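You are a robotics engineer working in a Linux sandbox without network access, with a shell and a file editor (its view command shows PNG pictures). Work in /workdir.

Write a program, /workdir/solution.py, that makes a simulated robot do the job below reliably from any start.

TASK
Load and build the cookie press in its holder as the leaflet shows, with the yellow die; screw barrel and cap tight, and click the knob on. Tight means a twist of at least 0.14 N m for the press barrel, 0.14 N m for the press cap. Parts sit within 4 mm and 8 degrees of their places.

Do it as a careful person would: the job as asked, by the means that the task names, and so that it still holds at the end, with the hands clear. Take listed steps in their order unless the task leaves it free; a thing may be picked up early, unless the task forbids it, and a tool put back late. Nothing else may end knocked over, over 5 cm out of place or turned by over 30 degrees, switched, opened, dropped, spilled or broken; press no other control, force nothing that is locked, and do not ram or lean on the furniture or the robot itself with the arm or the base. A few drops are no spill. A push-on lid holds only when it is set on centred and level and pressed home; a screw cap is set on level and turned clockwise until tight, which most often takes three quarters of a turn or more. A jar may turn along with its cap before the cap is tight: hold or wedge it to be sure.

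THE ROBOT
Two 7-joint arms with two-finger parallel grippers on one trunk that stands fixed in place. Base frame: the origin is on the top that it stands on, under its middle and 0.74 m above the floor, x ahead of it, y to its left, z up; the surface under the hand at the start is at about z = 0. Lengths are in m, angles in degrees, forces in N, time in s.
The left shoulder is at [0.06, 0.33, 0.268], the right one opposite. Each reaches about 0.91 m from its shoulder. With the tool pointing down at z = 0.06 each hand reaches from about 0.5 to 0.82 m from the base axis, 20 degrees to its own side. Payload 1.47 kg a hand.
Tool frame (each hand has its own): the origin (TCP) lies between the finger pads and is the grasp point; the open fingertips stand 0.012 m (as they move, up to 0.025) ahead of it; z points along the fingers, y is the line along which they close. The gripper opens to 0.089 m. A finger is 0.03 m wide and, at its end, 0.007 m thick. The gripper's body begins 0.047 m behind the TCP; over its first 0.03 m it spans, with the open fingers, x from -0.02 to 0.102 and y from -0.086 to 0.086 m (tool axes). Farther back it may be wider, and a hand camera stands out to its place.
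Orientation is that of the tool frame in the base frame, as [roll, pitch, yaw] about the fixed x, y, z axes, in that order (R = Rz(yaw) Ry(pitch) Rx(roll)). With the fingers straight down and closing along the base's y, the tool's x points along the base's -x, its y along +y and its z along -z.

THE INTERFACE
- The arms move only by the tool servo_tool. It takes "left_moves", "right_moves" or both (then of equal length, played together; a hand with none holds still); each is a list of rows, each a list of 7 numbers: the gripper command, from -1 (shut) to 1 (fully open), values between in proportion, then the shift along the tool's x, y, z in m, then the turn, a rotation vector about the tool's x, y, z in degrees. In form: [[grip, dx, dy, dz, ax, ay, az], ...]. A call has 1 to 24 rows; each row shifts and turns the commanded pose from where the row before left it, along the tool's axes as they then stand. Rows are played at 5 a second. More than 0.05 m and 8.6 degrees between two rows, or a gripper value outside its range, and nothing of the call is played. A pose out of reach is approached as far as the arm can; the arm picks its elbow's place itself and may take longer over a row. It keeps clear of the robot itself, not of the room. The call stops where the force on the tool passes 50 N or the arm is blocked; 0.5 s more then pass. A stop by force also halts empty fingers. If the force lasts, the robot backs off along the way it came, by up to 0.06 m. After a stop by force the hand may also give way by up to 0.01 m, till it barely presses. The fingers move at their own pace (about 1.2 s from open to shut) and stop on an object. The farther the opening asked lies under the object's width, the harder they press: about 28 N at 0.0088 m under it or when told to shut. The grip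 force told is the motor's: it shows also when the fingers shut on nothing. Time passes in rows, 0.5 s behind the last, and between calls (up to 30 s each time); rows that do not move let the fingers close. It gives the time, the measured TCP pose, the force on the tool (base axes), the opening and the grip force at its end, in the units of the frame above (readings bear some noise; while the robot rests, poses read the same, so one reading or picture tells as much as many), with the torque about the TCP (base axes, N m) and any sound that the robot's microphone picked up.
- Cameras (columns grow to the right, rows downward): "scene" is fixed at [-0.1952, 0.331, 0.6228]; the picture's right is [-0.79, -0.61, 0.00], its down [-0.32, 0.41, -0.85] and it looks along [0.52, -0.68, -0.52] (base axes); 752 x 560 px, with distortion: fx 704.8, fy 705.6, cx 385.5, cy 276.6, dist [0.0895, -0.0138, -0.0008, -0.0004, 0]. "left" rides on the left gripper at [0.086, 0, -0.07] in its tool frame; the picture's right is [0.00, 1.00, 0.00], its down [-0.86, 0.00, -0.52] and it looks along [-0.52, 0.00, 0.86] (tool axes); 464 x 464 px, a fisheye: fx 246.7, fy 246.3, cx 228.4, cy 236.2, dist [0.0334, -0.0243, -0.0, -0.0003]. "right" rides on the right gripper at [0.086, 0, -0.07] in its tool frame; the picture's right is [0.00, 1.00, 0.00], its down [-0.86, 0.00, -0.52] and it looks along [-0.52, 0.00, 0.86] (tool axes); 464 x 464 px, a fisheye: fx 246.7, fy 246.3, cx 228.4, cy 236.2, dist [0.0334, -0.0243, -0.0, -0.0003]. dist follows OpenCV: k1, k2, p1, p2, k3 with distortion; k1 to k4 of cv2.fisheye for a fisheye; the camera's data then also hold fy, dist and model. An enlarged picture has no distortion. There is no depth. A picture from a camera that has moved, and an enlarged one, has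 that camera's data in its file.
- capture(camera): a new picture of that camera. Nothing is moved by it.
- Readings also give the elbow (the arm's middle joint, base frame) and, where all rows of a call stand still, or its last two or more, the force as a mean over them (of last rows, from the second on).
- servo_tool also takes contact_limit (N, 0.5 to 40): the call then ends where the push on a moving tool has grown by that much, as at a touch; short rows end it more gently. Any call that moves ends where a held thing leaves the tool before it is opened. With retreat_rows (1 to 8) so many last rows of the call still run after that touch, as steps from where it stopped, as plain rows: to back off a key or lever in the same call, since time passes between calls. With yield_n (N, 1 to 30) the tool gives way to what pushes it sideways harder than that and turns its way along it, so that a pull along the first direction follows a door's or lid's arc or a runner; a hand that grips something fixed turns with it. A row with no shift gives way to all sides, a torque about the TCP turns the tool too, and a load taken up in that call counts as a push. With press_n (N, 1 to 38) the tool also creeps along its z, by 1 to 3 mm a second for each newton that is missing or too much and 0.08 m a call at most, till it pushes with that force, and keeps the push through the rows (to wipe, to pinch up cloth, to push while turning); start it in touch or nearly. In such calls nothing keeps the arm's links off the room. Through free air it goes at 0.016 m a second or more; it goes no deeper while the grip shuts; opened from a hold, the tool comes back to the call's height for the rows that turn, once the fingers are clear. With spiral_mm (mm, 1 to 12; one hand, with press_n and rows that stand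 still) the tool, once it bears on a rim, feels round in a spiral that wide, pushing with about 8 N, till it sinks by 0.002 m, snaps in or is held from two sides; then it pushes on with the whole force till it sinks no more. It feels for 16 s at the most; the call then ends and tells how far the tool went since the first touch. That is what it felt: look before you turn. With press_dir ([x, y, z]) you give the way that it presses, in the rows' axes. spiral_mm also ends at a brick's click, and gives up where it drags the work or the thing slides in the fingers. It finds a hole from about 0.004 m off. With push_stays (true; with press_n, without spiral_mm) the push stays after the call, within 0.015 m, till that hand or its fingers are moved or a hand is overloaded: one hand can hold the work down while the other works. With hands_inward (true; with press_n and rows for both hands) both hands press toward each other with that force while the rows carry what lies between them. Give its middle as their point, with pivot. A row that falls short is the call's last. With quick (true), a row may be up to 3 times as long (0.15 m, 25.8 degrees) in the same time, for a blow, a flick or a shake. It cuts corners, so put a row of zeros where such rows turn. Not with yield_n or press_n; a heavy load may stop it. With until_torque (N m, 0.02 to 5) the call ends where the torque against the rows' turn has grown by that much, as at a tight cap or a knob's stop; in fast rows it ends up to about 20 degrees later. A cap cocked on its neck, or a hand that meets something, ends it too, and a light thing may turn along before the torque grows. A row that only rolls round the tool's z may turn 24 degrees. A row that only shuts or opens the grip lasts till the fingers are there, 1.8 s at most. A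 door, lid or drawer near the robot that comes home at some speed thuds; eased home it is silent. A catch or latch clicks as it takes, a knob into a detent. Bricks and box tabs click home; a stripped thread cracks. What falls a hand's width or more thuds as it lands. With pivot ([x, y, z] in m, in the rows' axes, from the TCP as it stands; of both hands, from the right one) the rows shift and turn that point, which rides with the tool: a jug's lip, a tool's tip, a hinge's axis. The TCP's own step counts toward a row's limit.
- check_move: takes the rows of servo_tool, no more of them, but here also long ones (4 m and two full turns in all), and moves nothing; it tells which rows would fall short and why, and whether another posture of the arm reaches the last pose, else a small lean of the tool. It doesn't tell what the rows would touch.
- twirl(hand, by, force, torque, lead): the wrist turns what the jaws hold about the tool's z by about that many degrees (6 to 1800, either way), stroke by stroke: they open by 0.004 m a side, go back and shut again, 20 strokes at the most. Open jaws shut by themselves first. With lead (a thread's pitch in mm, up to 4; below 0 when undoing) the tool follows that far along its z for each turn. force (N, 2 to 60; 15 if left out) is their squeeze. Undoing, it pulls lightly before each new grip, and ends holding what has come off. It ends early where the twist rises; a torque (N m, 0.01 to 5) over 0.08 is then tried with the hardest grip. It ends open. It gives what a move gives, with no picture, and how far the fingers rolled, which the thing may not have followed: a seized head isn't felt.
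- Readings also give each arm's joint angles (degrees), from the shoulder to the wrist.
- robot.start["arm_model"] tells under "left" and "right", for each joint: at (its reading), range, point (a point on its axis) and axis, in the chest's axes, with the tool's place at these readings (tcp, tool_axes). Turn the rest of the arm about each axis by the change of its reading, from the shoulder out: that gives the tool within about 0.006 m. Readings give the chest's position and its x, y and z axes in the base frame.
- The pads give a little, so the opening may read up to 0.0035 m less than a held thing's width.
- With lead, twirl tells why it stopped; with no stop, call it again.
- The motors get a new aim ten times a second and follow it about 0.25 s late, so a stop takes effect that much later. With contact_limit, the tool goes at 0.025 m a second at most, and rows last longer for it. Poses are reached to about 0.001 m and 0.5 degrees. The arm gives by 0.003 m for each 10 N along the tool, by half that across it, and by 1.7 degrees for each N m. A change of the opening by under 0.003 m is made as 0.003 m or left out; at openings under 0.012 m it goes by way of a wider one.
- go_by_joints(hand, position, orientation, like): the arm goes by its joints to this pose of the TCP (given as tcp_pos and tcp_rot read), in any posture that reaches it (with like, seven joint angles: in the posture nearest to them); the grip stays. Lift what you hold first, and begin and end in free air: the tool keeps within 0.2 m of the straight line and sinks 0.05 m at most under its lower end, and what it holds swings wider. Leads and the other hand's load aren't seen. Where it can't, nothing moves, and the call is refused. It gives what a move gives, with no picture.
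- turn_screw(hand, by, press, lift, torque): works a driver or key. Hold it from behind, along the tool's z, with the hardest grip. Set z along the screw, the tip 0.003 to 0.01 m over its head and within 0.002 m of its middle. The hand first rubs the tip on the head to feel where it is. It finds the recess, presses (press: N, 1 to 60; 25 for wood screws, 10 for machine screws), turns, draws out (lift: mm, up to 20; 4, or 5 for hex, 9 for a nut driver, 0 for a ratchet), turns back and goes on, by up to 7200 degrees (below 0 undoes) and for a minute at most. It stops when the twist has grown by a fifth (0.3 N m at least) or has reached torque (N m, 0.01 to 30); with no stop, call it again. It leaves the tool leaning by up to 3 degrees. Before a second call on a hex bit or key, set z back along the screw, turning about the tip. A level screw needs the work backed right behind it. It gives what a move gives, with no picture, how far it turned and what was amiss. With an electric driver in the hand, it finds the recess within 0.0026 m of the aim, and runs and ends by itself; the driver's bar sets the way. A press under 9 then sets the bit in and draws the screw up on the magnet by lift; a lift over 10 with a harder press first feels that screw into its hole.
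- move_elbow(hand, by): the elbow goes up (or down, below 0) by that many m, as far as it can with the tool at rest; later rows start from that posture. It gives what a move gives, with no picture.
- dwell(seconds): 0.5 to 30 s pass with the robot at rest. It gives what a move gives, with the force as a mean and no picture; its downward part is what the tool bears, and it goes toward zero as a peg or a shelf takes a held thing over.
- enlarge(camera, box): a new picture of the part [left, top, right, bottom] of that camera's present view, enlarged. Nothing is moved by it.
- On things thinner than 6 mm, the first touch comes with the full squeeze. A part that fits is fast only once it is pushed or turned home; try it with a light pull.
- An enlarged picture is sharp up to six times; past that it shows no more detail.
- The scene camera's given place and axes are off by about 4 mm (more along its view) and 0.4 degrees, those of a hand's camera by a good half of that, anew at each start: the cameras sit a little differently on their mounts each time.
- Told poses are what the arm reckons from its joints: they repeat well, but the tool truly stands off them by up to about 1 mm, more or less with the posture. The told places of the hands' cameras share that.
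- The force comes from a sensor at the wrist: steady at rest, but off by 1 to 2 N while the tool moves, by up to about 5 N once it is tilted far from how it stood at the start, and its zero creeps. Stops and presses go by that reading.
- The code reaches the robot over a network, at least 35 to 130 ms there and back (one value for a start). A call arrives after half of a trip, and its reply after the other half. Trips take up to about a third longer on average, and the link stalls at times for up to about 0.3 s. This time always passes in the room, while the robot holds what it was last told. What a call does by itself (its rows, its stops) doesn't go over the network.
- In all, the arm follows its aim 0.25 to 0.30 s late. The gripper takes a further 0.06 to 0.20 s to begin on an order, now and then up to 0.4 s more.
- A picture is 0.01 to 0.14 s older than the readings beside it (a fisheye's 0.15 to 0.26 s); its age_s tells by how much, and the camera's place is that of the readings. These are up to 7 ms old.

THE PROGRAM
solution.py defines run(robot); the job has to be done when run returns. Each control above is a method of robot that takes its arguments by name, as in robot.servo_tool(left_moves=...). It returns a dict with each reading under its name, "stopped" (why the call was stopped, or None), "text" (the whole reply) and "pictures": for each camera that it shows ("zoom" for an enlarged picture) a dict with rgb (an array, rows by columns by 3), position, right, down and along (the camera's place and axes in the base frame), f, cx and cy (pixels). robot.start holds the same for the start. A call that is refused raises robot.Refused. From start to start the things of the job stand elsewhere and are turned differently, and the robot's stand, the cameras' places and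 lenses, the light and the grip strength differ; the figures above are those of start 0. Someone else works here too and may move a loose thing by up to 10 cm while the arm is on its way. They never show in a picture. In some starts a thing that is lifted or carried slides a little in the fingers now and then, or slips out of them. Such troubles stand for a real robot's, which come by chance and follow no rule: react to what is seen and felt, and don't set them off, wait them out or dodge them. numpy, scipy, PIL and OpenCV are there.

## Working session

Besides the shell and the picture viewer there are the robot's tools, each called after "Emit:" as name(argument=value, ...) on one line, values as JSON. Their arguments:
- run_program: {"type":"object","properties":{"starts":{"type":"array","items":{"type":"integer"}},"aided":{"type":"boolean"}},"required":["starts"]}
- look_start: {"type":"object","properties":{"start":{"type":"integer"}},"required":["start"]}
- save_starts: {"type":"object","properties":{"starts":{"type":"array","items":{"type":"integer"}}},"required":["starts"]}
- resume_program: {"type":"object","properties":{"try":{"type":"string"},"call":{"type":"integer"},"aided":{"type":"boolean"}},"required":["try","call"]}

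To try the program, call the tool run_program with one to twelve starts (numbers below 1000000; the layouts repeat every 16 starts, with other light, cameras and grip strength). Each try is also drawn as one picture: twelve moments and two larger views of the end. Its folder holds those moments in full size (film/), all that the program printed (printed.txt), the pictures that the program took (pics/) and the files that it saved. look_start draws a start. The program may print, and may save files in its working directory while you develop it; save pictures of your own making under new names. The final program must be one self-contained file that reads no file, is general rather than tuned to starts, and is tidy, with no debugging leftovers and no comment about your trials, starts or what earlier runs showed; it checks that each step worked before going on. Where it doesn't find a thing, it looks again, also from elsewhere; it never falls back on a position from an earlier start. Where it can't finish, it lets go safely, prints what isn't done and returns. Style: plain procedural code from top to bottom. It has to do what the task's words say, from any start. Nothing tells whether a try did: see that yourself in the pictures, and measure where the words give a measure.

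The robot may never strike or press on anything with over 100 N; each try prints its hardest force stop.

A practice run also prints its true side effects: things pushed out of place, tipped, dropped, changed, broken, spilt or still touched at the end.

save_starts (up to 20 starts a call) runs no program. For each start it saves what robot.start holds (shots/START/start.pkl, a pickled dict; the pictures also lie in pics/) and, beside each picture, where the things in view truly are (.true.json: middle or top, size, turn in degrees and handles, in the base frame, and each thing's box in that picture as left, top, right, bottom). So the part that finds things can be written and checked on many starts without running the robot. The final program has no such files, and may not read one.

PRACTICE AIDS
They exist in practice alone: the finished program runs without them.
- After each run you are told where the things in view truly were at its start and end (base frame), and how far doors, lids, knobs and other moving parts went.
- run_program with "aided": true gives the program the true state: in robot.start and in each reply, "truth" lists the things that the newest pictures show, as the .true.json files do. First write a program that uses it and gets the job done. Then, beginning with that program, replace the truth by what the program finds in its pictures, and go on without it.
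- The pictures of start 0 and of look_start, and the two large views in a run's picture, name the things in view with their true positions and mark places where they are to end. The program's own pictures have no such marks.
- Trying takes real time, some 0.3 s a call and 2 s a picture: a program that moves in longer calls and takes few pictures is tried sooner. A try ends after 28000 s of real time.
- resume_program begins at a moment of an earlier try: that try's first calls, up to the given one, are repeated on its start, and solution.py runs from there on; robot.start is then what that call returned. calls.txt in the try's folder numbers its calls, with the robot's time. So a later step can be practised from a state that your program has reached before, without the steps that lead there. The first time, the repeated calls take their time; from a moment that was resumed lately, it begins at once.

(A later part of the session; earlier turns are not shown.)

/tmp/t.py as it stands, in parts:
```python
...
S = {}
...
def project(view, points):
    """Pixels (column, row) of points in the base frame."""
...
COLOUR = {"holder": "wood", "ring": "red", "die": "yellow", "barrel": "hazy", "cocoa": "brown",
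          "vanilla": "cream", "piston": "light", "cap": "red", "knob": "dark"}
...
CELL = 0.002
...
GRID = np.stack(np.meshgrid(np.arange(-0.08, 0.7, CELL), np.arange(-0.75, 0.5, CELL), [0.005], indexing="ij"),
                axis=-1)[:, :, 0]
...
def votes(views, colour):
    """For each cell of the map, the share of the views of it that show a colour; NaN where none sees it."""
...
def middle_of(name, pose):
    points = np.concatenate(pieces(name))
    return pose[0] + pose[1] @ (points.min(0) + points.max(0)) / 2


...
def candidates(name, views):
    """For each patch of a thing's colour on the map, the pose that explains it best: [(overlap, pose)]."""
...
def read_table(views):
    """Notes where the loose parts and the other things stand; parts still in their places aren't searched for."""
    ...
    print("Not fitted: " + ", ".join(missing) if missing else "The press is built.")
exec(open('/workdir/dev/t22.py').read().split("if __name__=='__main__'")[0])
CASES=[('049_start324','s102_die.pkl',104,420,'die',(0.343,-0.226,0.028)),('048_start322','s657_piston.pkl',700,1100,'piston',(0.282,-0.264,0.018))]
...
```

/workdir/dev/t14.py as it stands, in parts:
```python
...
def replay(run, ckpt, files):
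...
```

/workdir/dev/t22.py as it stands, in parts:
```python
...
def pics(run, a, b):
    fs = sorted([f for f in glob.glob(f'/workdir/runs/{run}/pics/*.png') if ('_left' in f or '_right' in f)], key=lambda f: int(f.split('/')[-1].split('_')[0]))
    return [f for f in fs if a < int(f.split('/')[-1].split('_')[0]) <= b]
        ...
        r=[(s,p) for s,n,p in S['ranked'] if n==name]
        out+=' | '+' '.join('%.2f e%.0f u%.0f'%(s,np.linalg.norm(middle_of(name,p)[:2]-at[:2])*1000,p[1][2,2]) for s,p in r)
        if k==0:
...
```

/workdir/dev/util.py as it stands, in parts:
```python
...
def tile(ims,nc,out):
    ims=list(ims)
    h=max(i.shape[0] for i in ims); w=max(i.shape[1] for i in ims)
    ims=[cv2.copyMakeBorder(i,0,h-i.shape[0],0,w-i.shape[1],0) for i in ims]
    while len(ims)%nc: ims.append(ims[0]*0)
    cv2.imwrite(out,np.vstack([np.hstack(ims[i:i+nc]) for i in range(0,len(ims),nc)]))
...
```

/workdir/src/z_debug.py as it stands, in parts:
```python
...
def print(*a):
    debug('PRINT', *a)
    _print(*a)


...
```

```bash
cd /workdir; awk '{n=substr($1,2)+0} n>=966 && n<=985' runs/054_start328/log.txt | cut -c1-120 | head -30; awk '{n=substr($1,2)+0} n>=459 && n<=474' runs/054_start334/log.txt | cut -c1-120 | grep -v "support 0.[0-3]" | head -24; ls runs/054_start328/d97* runs/054_start334/d4[5-7]* | grep jpg; python3 - <<'E'
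import cv2, numpy as np, glob
fs=sorted(glob.glob('/workdir/runs/054_start328/d9[789]*inspect_cap.jpg'))[:4]+sorted(glob.glob('/workdir/runs/054_start334/d4[5-7]*inspect_cocoa.jpg'))[:4]
t=[cv2.resize(cv2.imread(f),(320,320)) for f in fs]
cv2.imwrite('/tmp/m.png',np.vstack([np.hstack(t[:4]),np.hstack(t[4:])]))
E
```

```text
[966] things knob 286 -489 1; cap 127 -110 1;
[966] pick cap left lean -0 [  1.  60.  95. 125. -62.  77. 155.]
[972] inspect cap score 0.90 support 0.59 [ 131.8 -106.5    8. ] up 1.0
[972] inspect cap score 0.90 support 0.59 [ 131.8 -106.5    8. ] up 1.0
[972] inspect cap score 0.90 support 0.66 [ 127.7 -108.8    8. ] up -1.0
[972] inspect cap score 0.74 support 0.35 [ 138.4 -105.3   27.2] up 0.0
[972] inspect cap score 0.74 support 0.33 [ 130.8 -104.9   27.2] up 0.0
[972] inspect cap score 0.73 support 0.30 [ 140.8 -103.    27.2] up 0.0
[972] inspect cap score 0.73 support 0.33 [ 133.5 -108.7   27.2] up 0.0
[972]    truth inspect cap error [0.7 0.2 0. ] tilt 180 yaw 88.0 
[972] ==== cap 1553.3
[972] pick cap left lean -53 [  59.   15.   -1.  124.   53.   72. -139.]
[978] inspect cap score 0.94 support 0.72 [ 125.7 -109.7    8. ] up -1.0
[978] inspect cap score 0.94 support 0.84 [ 126.1 -109.5    8. ] up 1.0
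[978] inspect cap score 0.94 support 0.72 [ 125.7 -109.7    8. ] up -1.0
[978] inspect cap score 0.63 support 0.21 [ 121.3 -117.1   27.2] up 0.0
[978] inspect cap score 0.63 support 0.20 [ 121.  -116.6   27.2] up 0.0
[978] inspect cap score 0.63 support 0.21 [ 130.7 -119.2   27.2] up 0.0
[978] inspect cap score 0.63 support 0.20 [ 130.7 -119.2   27.2] up 0.0
[978]    truth inspect cap error [-0.9 -0.5  0. ] tilt 180 yaw 88.0 
[978] pick cap left lean -0 [   1.   59.   95.  126.  -62.   76. -145.]
[985] inspect cap score 0.92 support 0.53 [ 127.6 -103.9    8. ] up 1.0
[985] inspect cap score 0.92 support 0.53 [ 127.6 -103.9    8. ] up 1.0
[985] inspect cap score 0.92 support 0.61 [ 127.5 -108.5    8. ] up -1.0
[985] inspect cap score 0.73 support 0.34 [ 129.9 -100.1   27.2] up 0.0
[985] inspect cap score 0.73 support 0.35 [ 129.4 -104.1   27.2] up 0.0
[985] inspect cap score 0.72 support 0.34 [130.7 -98.8  27.2] up 0.0
[985] inspect cap score 0.72 support 0.35 [ 129.6 -104.    27.2] up 0.0
[985]    truth inspect cap error [0.5 0.5 0. ] tilt 180 yaw 88.0 
[985] ==== cap 1578.9
[459] inspect cocoa score 0.86 support 0.47 [ 252.6 -265.8   17.5] up 0.0
[459] inspect cocoa score 0.85 support 0.43 [ 252.6 -265.6   17.5] up 0.0
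[459] inspect cocoa score 0.84 support 0.46 [ 252.7 -265.8   17.5] up 0.0
[459]    truth inspect cocoa error [ 1.6  0.2 -3.5] tilt 39 yaw 137.0 
[459] ==== cocoa 678.5
[459] pick cocoa right lean 30 [-20. -21.  23. 152.  19.  77.  11.]
[468] inspect cocoa score 0.91 support 0.49 [ 248.7 -266.    17.5] up 0.0
[468] inspect cocoa score 0.90 support 0.50 [ 248.7 -266.    17.5] up 0.0
[468]    truth inspect cocoa error [-2.3 -0.  -3.5] tilt 39 yaw 137.0 
[468] pick cocoa right lean 30 [-30. -34.  20. 162.  32.  77.  27.]
[471] inspect cocoa score 0.79 support 0.45 [ 248.5 -263.7   17.5] up 0.0
[471] inspect cocoa score 0.89 support 0.46 [ 251.  -265.9   17.5] up 0.0
[471] inspect cocoa score 0.88 support 0.64 [ 251.2 -266.6   17.5] up 0.0
[471] inspect cocoa score 0.83 support 0.42 [ 250.5 -265.4   17.5] up 0.0
[471] inspect cocoa score 0.83 support 0.44 [ 249.5 -263.6   17.5] up 0.0
[471]    truth inspect cocoa error [ 0.2 -0.6 -3.5] tilt 39 yaw 137.0 
[471] pick cocoa right lean 30 [-10. -18.  24. 149.   9.  78.  -2.]
[474] inspect cocoa score 0.90 support 0.56 [ 248.7 -267.9   17.5] up 0.0
[474] inspect cocoa score 0.88 support 0.56 [ 248.6 -267.9   17.5] up 0.0
[474] inspect cocoa score 0.86 support 0.57 [ 248.6 -267.9   17.5] up 0.0
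[474] inspect cocoa score 0.82 support 0.52 [ 248.8 -267.9   17.5] up 0.0
[474]    truth inspect cocoa error [-2.4 -1.9 -3.5] tilt 39 yaw 137.0 
[474] pick cocoa right lean 30 [-22. -23.  23. 154.  21.  78.  13.]
runs/054_start328/d972_inspect_cap.jpg
runs/054_start328/d978_inspect_cap.jpg
runs/054_start334/d459_inspect_cocoa.jpg
runs/054_start334/d468_inspect_cocoa.jpg
runs/054_start334/d471_inspect_cocoa.jpg
runs/054_start334/d474_inspect_cocoa.jpg
runs/054_start334/d477_inspect_cocoa.jpg
```

View /tmp/m.png

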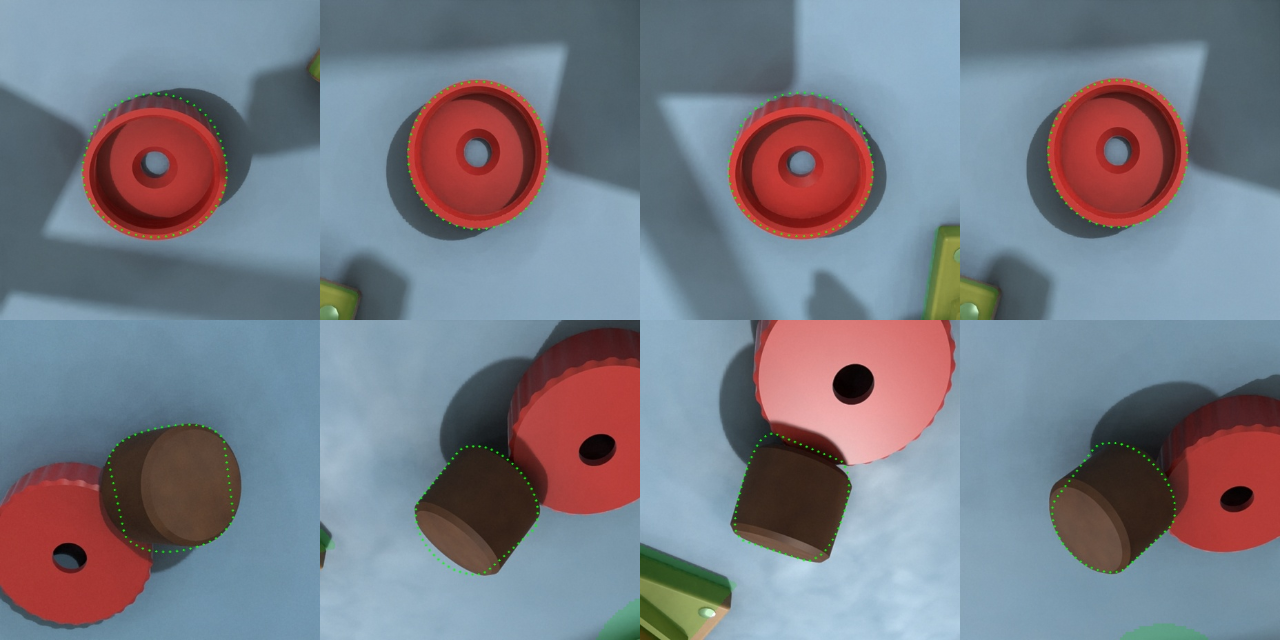

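```bash
cd /workdir; sed -n '/^def edge_tensor/,$p' src/e_fit.py; W=110 dev/show.sh 054_start334 323 456 | grep "pick\|set down\|things\|PRINT" | cut -c1-100; cat > dev/t29.py <<'E'
exec(open('/workdir/dev/t22.py').read().split("if __name__=='__main__'")[0])
import glob
CASES=[('054_start325','cocoa',270,700,(0.308,-0.261,0.014)),('054_start330','piston',880,1300,(0.082,-0.019,0.012))]
ims=[]
for run,name,a,b,at in CASES:
    ck=sorted(glob.glob(f'/workdir/runs/{run}/s*_{name}.pkl'),key=lambda f:int(f.split('/s')[-1].split('_')[0]))[1].split('/')[-1]
    fs=pics(run,a,b); out=''
    for k in range(0,min(len(fs),48),8):
        views = replay(run, ck, fs[k:k+8]); S['looks']=1+k//8
        read_table(views)
        out+=' | '+' '.join('%.2f e%.0f u%.0f'%(s,np.linalg.norm(middle_of(name,p)[:2]-at[:2])*1000,p[1][2,2]) for s,p in candidates(name,views) if s>0.2)
        if k==0:
          for v in views:
            c = project(v, np.array(at)).astype(int)
            x = v['rgb'][:, :, ::-1].copy(); y = np.dstack([v['table'] * 200, v[COLOUR[name]] * 255, v[COLOUR[name]] * 255 + (1 - v['clear']) * 100]).clip(0, 255).astype(np.uint8)
            ims.append(np.vstack([cv2.resize(cv2.getRectSubPix(z, (80, 80), tuple(map(float, c))), (150, 150), interpolation=cv2.INTER_NEAREST) for z in (x, y)]))
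          i,j=np.round((np.array(at[:2])-GRID[0,0,:2])/CELL).astype(int); g=np.nan_to_num(votes(views,COLOUR[name]))[i-37:i+38,j-37:j+38]
          ims.append(np.vstack([cv2.resize(np.dstack([z*255]*3).astype(np.uint8),(150,150),interpolation=cv2.INTER_NEAREST) for z in (g,g>0.4)]))
    print(run,out,flush=True)
tile(ims, 9, 'v/a.png')
E
cat src/[a-i]_*.py dev/t29.py > /tmp/t.py; python3 /tmp/t.py
```

```text
def edge_tensor(view):
    """The products (xx, xy, yy) of a picture's colour gradients; hue counts more than shading."""
    levels = cv2.GaussianBlur(np.log(view["rgb"].astype(np.float32) + 12), (0, 0), 1.6)
    levels = levels - 0.55 * levels.mean(2, keepdims=True)
    down, right = np.gradient(levels, axis=(0, 1))
    tensor = np.stack([np.sum(a * b, 2) for a, b in ((right, right), (right, down), (down, down))], -1)
    return tensor / np.median(tensor[..., 0] + tensor[..., 2])


def edge_strength(view, pixels, normals):
    """How strong the edges are that run across the normals at these pixels, in units of the grain."""
    if "edges" not in view:
        view["edges"] = edge_tensor(view)
    xx, xy, yy = np.moveaxis(sample(view["edges"], pixels), -1, 0)
    nx, ny = np.moveaxis(normals, -1, 0)
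    across = np.maximum(xx * nx ** 2 + 2 * xy * nx * ny + yy * ny ** 2, 0)
    return np.maximum(np.sqrt(across) - 1.5 * np.sqrt(np.maximum(xx + yy - across, 0)), 0)


def fit_outline(view, bodies, pose, shifts, turns=(), reach=0.008):
    """Shifts and turns a thing along the given directions until its outline lies on edges of the picture.

    A coarse search over all places within reach comes first. Returns the pose and the share of the
    outline in view that meets an edge.
    """
    p, R = pose
    middle = (bodies[0].min(0) + bodies[0].max(0)) / 2
    count = len(shifts) + len(turns)
    support = 0.0
    for span, searching in ((reach, True), (0.003, True), (0.001, False), (0.0007, False)):
        spots, pixels, normals = outline(view, [body @ R.T + p for body in bodies])
        centre = p + R @ middle
        scale = np.linalg.norm(project(view, centre + 0.001 * view["axes"][:, 0]) - project(view, centre)) / 0.001
        seen = sample(view["clear"], pixels[None])[0] > 0.9
        if seen.sum() < 20:
            return pose, 0.0
        spots, pixels, normals = spots[seen], pixels[seen], normals[seen]
        motions = [np.broadcast_to(d, spots.shape) for d in shifts]
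        motions += [np.cross(a, spots - centre) / 0.03 for a in turns]
        flow = np.stack([project(view, spots + 1e-4 * m) - pixels for m in motions]) / 1e-4
        if searching:
            tries = np.stack(np.meshgrid(*[np.linspace(-span, span, 21)] * count), -1).reshape(-1, count)
            strength = edge_strength(view, pixels + np.tensordot(tries, flow, 1), normals)
            change = tries[np.argmax(np.mean(strength / (strength + 3), 1) - 4 * np.linalg.norm(tries, axis=1))]
        else:
            steps = np.arange(-int(span * scale) - 1, int(span * scale) + 1.1, 0.25)
            strength = edge_strength(view, pixels[:, None] + normals[:, None] * steps[:, None], normals[:, None])
            best = np.argmax(strength, axis=1)
            miss, peak = steps[best] / scale, strength.max(1) * (best > 0) * (best < len(steps) - 1)
            J = np.sum(flow * normals, 2).T / scale
            change = np.zeros(count)
            for width in (0.001, 0.0005, 0.0004, 0.0003):
                weight = peak / (peak + 3) / (1 + ((miss - J @ change) / width) ** 2) ** 2
                change = np.linalg.solve((J.T * weight) @ J + 0.1 * np.eye(count), (J.T * weight) @ miss)
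            support = np.mean((np.abs(miss - J @ change) < max(0.0005, 1 / scale)) & (peak > 2.5))
        spin = sum((c / 0.03 * np.asarray(a) for c, a in zip(change[len(shifts):], turns)), np.zeros(3))
        R = Rotation.from_rotvec(spin).as_matrix() @ R
        p = centre + change[:len(shifts)] @ np.array(shifts) - R @ middle
    return (p, R), support
[323] things cap 328 -379 1; vanilla 210 -414 1; piston 368 -4 1; knob 162 -83 1; barrel 368 -276 0;
[323] pick cocoa left lean -7 [62. 55.  0. 51. -0. 66.  2.]
[343] set down 14.5 l [0.2423, -0.2699, 0.0427] yaw 180.0 F [0.5, -0.1, -0.7] Tz 0.01 w 0.0324 1.3 S
[345] pick barrel left lean -38 [  51.   54.   -1.   57.   38.   79. -110.]
[373] PRINT The barrel's thread doesn't take; turning it end for end
[382] set down -0.5 l [0.3565, -0.2576, 0.0312] yaw -160.2 F [0.2, -0.6, -0.4] Tz -0.03 w 0.0451 27.
[384] pick barrel left lean -38 [ 60.  49.  28.  70. -58.  82. 118.]
[456] pick cocoa left lean -0 [  52.   38.   28.   81.  -19.   65. -127.]
054_start325  |  |  |  |  |  | 
054_start330  | 0.23 e10 u1 0.23 e402 u1 | 0.22 e18 u1 0.24 e8 u1 | 0.25 e9 u1 | 0.23 e7 u1 | 0.66 e333 u1 | 0.22 e17 u1 0.25 e7 u1
```

View /workdir/v/a.png

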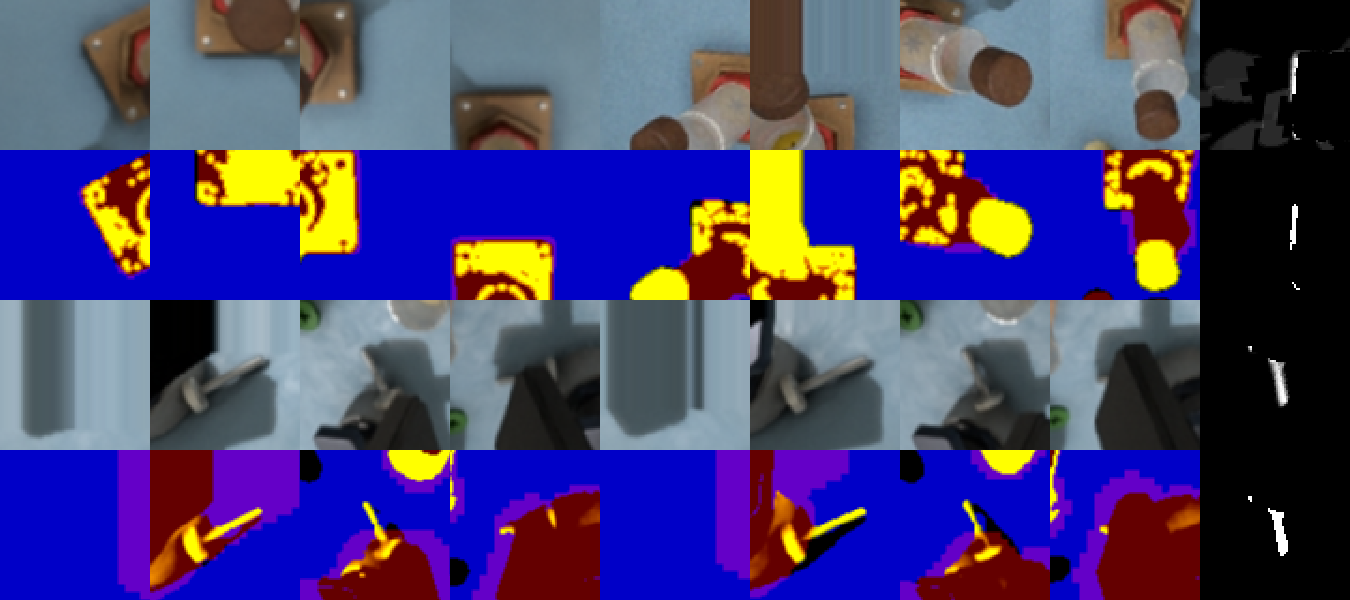

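```bash
cd /workdir && cp dev/final_051.py solution.py && wc -l src/*.py && cat src/h_hold.py
```

```text
    63 src/a_head.py
   185 src/b_arm.py
   133 src/c_move.py
   131 src/d_see.py
   118 src/e_fit.py
   250 src/f_find.py
   269 src/g_plan.py
   338 src/h_hold.py
   513 src/i_build.py
   145 src/z_debug.py
  2145 total


# ---------------------------------------------------------------- looking round

# Where each hand takes its pictures of the table from, and at which yaws.
LOOKOUTS = {"right": ((0.30, -0.28, 0.32), (150, 90, 0, -90)), "left": ((0.27, -0.02, 0.32), (-170, -90, 0, 90))}
# How far from those places the first, second and third look may be taken.
STRAYS = (0.0, 0.06, 0.12)
MOST_LOOKS = 16


def go(hand, q):
    """Takes an arm, with what it holds, to a posture."""
    balls = hand_balls(opening(hand))
    if S["held"] and hand == S["active"]:
        balls = np.r_[balls, part_balls(*S["held"])]
    return travel(hand, q, balls, all_posts())


def park(hand):
    return np.abs(posture(hand) - PARKED[hand]).max() < 10 or go(hand, PARKED[hand])


def engage(hand):
    """Makes this hand the one that works, with the other out of its way."""
    S["active"] = hand
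    return S["helper"] is not None or park(OTHER[hand])


def visit(hand, p, R, swivels=SWIVELS):
    """Takes the open hand to the best of some poses."""
    ways = ways_down(hand, p, R, FULL_OPENING, all_posts(), rises=(0,), swivels=swivels)
    return bool(ways) and go(hand, ways[0][2])


def look_round(hand, stray):
    """Pictures of the table by one hand, from places up to stray away from the usual one."""
    place, yaws = LOOKOUTS[hand]
    views = []
    if engage(hand):
        set_grip(hand, FULL_OPENING)
        for yaw in yaws:
            p = place + stray * S["random"].uniform(-1, 1, 3) * [1, 1, 0]
            if any(visit(hand, p, tool_axes(yaw + aside)[None]) for aside in (0.0, -25.0, 25.0)):
                views.append(wide_view(hand))
    return views


def read_table(views):
    """Notes where the loose parts and the other things stand; parts still in their places aren't searched for."""
    press = np.concatenate([np.zeros((0, 4))] + [part_balls(name, seated(name)) for name in S["built"]])
    for view in views:
        keep_to_worktop(mark_colours(view))
        view["clear"] *= unhidden(view, press)
    S["things"] = {name: pose for name, pose in S["things"].items() if is_there(views, name, pose)}
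    for view in views:
        for name, (p, R) in S["things"].items():
            for body in pieces(name):
                pixels = project(view, body @ R.T + p).round().astype(np.int32)
                cv2.fillConvexPoly(view["clear"], cv2.convexHull(pixels), 0)
    S["things"].update(find_things([name for name in GRIP if name not in S["built"] + list(S["things"])], views))
    S["clutter"] = []
    S["clutter"] = find_clutter(views)
    debug('things', ' '.join('%s %.0f %.0f %.0f;' % (n, *(middle_of(n, p)[:2] * 1000), p[1][2, 2]) for n, p in S['things'].items()))  # DEBUG


def locate(name):
    """Makes sure that a part's place is known, looking again from other places if it isn't."""
    for stray in STRAYS:
        if name not in S["things"] and S["looks"] < MOST_LOOKS:
            print("Looking for the", name)
            S["looks"] += 1
            read_table([view for hand in (S["active"], OTHER[S["active"]]) for view in look_round(hand, stray)])
    return name in S["things"]


def calibrate(hand, holder):
    """Measures the holder's place and the camera's mounting error together, from four sides."""
    p = np.r_[holder[:2], 0.125]
    R = np.array([tool_axes(yaw) for yaw in np.arange(0.0, 360, 15)])
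    choices = {s: ways_down(hand, p, R, FULL_OPENING, all_posts(), (-0.07, 0.12, 0), [s]) for s in SWIVELS}
    swivel = max(SWIVELS, key=lambda s: len(choices[s]) - abs(s) / 10)
    ways = sorted((q for _, _, q in choices[swivel]), key=lambda q: q[6])
    if not (ways and engage(hand)):
        return False
    views = []
    for k in np.linspace(0, len(ways) - 1, 8).astype(int)[1::2]:
        if go(hand, ways[k]):
            views.append(close_view(hand, p * [1, 1, 0.1], 0.08))
    fit = np.r_[holder, S["offset"][hand]]
    for _ in range(2):
        fit = fit_holder([corrected(view, fit[3:]) for view in views if view], fit[:3], fit[3:])
        if fit is None:
            return False
    S["holder"][hand], S["offset"][hand], S["swivel"][hand] = fit[:3], fit[3:], swivel
    return True


def survey(stray):
    """Finds the room, the holder and the parts, and calibrates both hands."""
    S["headroom"] = 0.27
    views = []
    for hand in HANDS:
        seen = look_round(hand, stray)
        if not seen:
            return False
        S["table"][hand] = table_colour(seen)
        views += [mark_colours(view) for view in seen]
        find_room(views)
    S["things"] = find_things(list(BODY), [keep_to_worktop(view) for view in views])
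    if "holder" not in S["things"]:
        return False
    p, R = S["things"].pop("holder")
    S["holder"] = dict.fromkeys(HANDS, np.r_[p[:2], heading(R[:, 0])])
    S["plate"] = np.all(np.abs((GRID - p) @ R[:, :2]) < [0.043, 0.053], axis=2)
    S["worktop"] &= ~S["plate"]
    S["headroom"] = 0.095
    if not all(calibrate(hand, S["holder"][hand]) for hand in (S["active"], OTHER[S["active"]])):
        return False
    views = [corrected(view, S["offset"][view["hand"]]) for view in views]
    S["things"] = {}
    read_table([{key: value for key, value in view.items() if key != "cells"} for view in views])
    if len(S["things"]) == len(GRIP):
        S["foreign"] = S["clutter"]
    return True


# ---------------------------------------------------------------- taking and setting down

def look_closely(hand, name, pose, margin):
    return close_view(hand, middle_of(name, pose), np.linalg.norm(np.ptp(BODY[name], axis=0)) / 2 + margin)


def features(view, name, pose):
    """A part's convex pieces, and the circle on the end face that is turned toward the camera."""
    facing = unit(view["eye"] - middle_of(name, pose)) @ pose[1][:, 2]
    face = [solid([FACES[name][int(facing > 0)]])] if name in FACES and abs(facing) > 0.35 else []
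    return pieces(name) + face


def exact_pose(view, name, score, pose):
    """Fits a part's outline from a rough pose with this overlap; returns the support and the pose."""
    if score < 0.25:
        return 0.0, pose
    turns = [UP] if name == "ring" or abs(pose[1][2, 2]) < 0.9 else []
    pose, support = fit_outline(view, features(view, name, pose), pose, np.eye(3)[:2], turns)
    debug('inspect', name, 'score %.2f support %.2f' % (score, support), np.round(middle_of(name, pose) * 1000, 1), 'up %.1f' % pose[1][2, 2])  # DEBUG
    return support, pose


def recognise(view, name, expected):
    """The pose that explains a close picture of a part best, with its support; the expected attitude is favoured."""
    support, pose = exact_pose(view, name, *match([view], name, expected))
    fits = [(support + 0.05, pose)]
    if support < 0.8:
        tries = [match([view], name, on_table(name, middle_of(name, expected), R)) for R in resting_attitudes(name)]
        tries.sort(key=lambda t: -t[0])
        for up, count in ((1, 2), (-1, 2), (0, 4)):
            fits += [exact_pose(view, name, *t) for t in [t for t in tries if round(t[1][1][2, 2]) == up][:count]]
    return max(fits, key=lambda fit: fit[0])


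def inspect(hand, name, expected):
    """A part's exact pose on the table, from a close look at where it should be; None if it isn't there."""
    view = look_closely(hand, name, expected, 0.04 if name == "piston" else 0.02)
    if view is None:
        return None
    support, pose = recognise(keep_to_worktop(mark_colours(view)), name, expected)
    draw(view, name, pose, 'inspect')  # DEBUG
    if name in ("barrel", "cocoa", "vanilla") and pose[1][:, 2] @ expected[1][:, 2] < -0.5:
        pose = turned_over(name, pose)
    # A taller yellow thing can look much like the die, so its outline has to fit closely.
    return pose if support > (0.74 if name == "die" else 0.45) else None


def holds(hand, name):
    """Whether the jaws are shut on something as wide as this part, or as the ring across its corners.

    The light grip on dough may take some readings to show.
    """
    for _ in range(8):
        if not -0.006 < opening(hand) - GRIP[name][0] < (0.011 if name == "ring" else 0.008):
            break
        if S["now"][hand + "_finger_force"] > 0.35:
            return True
        call("dwell", seconds=0.5)
    return False


def tool_for(pose, hold):
    """The tool's pose that gives a part, held in this way, this pose."""
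    R = pose[1] @ hold[1].T
    return pose[0] - R @ hold[0], R


def held_pose(hand):
    p, R = tool_pose(hand)
    return p + R @ S["held"][1][0], R @ S["held"][1][1]


def rise(hand, height, pace=0.025, up=UP):
    """Lifts the tool; it goes on where it was stopped only because something slipped."""
    p, R = tool_pose(hand)
    if move(hand, p + height * up, R, pace=pace):
        move(hand, p + height * up, R, pace=pace, contact_limit=10)


def let_go(hand, width, height=HOVER):
    S["held"] = None
    set_grip(hand, width)
    rise(hand, height)


def still_holds(hand):
    """Whether the part is still in the jaws; if it isn't, they open and it counts as lost."""
    if S["held"] and not holds(hand, S["held"][0]):
        print("The", S["held"][0], "has slipped out")
        S["held"] = None
        S["grip"][hand] = 0.0
    return S["held"] is not None


def pick(name, plan):
    """Takes a part off the table. If that fails, the part's place is corrected or forgotten."""
    hand, up = plan["hand"], plan["up"]
    debug('pick', name, hand, 'lean %.0f' % lean_of(S["things"][name][1] @ plan["hold"][1].T), np.round(plan["q"]))  # DEBUG
    if not engage(hand):
        return False
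    if opening(hand) > plan["looking"]:
        set_grip(hand, plan["looking"])
    if not go(hand, plan["q"]):
        return False
    set_grip(hand, plan["looking"])
    expected = S["things"].pop(name)
    pose = inspect(hand, name, expected)
    if pose is None:
        S["failed"].append(middle_of(name, expected))
        S["blanks"].append(middle_of(name, expected))
        return False
    # A round part's roll about its own axis doesn't matter.
    if name != "ring" and pose[1][:, 2] @ expected[1][:, 2] > 0.9:
        pose = pose[0], Rotation.from_rotvec(np.cross(expected[1][:, 2], pose[1][:, 2])).as_matrix() @ expected[1]
    swing = Rotation.from_matrix(pose[1] @ expected[1].T).magnitude()
    if np.linalg.norm(middle_of(name, pose) - middle_of(name, expected)) > 0.005 or swing > 0.2:
        S["things"][name] = pose
        return False
    p, R = tool_for(pose, plan["hold"])
    set_grip(hand, plan["width"])
    align(hand, p + HOVER * up, R)
    if not move(hand, p, R, pace=0.005, contact_limit=4) and align(hand, p, R):
        set_grip(hand, GRIP[name][1])
        state(hand, 'gripped')  # DEBUG
        if holds(hand, name):
            S["held"] = name, plan["hold"]
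            rise(hand, HOVER, up=up)
            return still_holds(hand)
        set_grip(hand, plan["width"])
    else:
        S["shunned"][hand].append(plan["q"])
        S["things"][name] = pose
    state(hand, 'missed')  # DEBUG
    print("Missed the", name)
    S["failed"].append(middle_of(name, pose))
    rise(hand, HOVER - (tool_pose(hand)[0] - p) @ up, up=up)
    return False


def anywhere(pose):
    return True


def set_down(hand, lean, suits=anywhere):
    """Sets the held part on a free spot, with the tool at this lean; tells whether the hand is free."""
    name, hold = S["held"]
    plan = next((plan for plan in ways_to_set_down(hand, name, hold, lean, suits) if go(hand, plan["q"])), None)
    if plan and still_holds(hand):
        check_hold(hand)  # DEBUG
        move(hand, plan["p"] + 0.025 * UP, plan["R"])
        move(hand, plan["p"] - 0.008 * UP, plan["R"], pace=0.002, contact_limit=2)
        state(hand, 'set down %.1f' % ((tool_pose(hand)[0] - plan["p"])[2] * 1000))  # DEBUG
        if still_holds(hand):
            S["things"][name] = plan["pose"]
        let_go(hand, GRIP[name][0] + JAW_PLAY)
    return not still_holds(hand)


def drag(name):
    """Draws a part that can't be taken where it lies a little way into the open, with the shut fingertips on
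    its top or in the ring's bore. Its place is then forgotten."""
    plan = plan_drag(name)
    if plan:
        print("Drawing the", name, "into the open")
        hand, q, p, R, shift = plan
        shun(hand, q)
        set_grip(hand, 0.0)
        if engage(hand) and go(hand, q):
            pose = inspect(hand, name, S["things"][name]) or S["things"][name]
            p = p + np.clip(middle_of(name, pose) - middle_of(name, S["things"][name]), -0.008, 0.008)
            steps = [np.zeros(6)] * 4 + [np.r_[R.T @ shift / 20, 0, 0, 0]] * 20
            heights = (0.006, -0.01 - perch(name))
            if any(move(hand, p + height * UP, R, pace=0.004, contact_limit=2) for height in heights):
                play(hand, steps, press_n=4, press_dir=(-R[2]).tolist())
            elif name == "ring":
                play(hand, steps, contact_limit=5)
            state(hand, 'dragged %.1f' % ((tool_pose(hand)[0] - p)[2] * 1000))  # DEBUG
            rise(hand, 0.08, up=-R[:, 2])
    S["things"].pop(name)


def stage(name, suits):
    """Moves a part toward a pose that suits; if it is boxed in, a close neighbour is moved or it is dragged."""
    balls = part_balls(name, S["things"][name])
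    gaps = {part: gap_to_posts(balls[None, :, :3], balls[:, 3], part_posts(part, pose))[0]
            for part, pose in S["things"].items()}
    for part in sorted((part for part in gaps if gaps[part] < 0.025), key=lambda part: (part != name, gaps[part])):
        wanted = suits if part == name else anywhere
        plan = plan_staging(part, wanted)
        if plan:
            if pick(part, plan) and not set_down(plan["hand"], plan["lean"], wanted):
                set_down(plan["hand"], plan["lean"] - plan["tilt"])
            return
    drag(name)


def make_ready(name, suits):
    """Brings a part to stand in a pose that suits."""
    for _ in range(8):
        if S["held"] or not locate(name):
            return False
        failed = np.linalg.norm(np.reshape(S["failed"], (-1, 3)) - middle_of(name, S["things"][name]), axis=1) < 0.015
        if failed.sum() >= 2:
            S["failed"] = []
            drag(name)
        elif suits(S["things"][name]):
            return True
        else:
            stage(name, suits)
    return False
```

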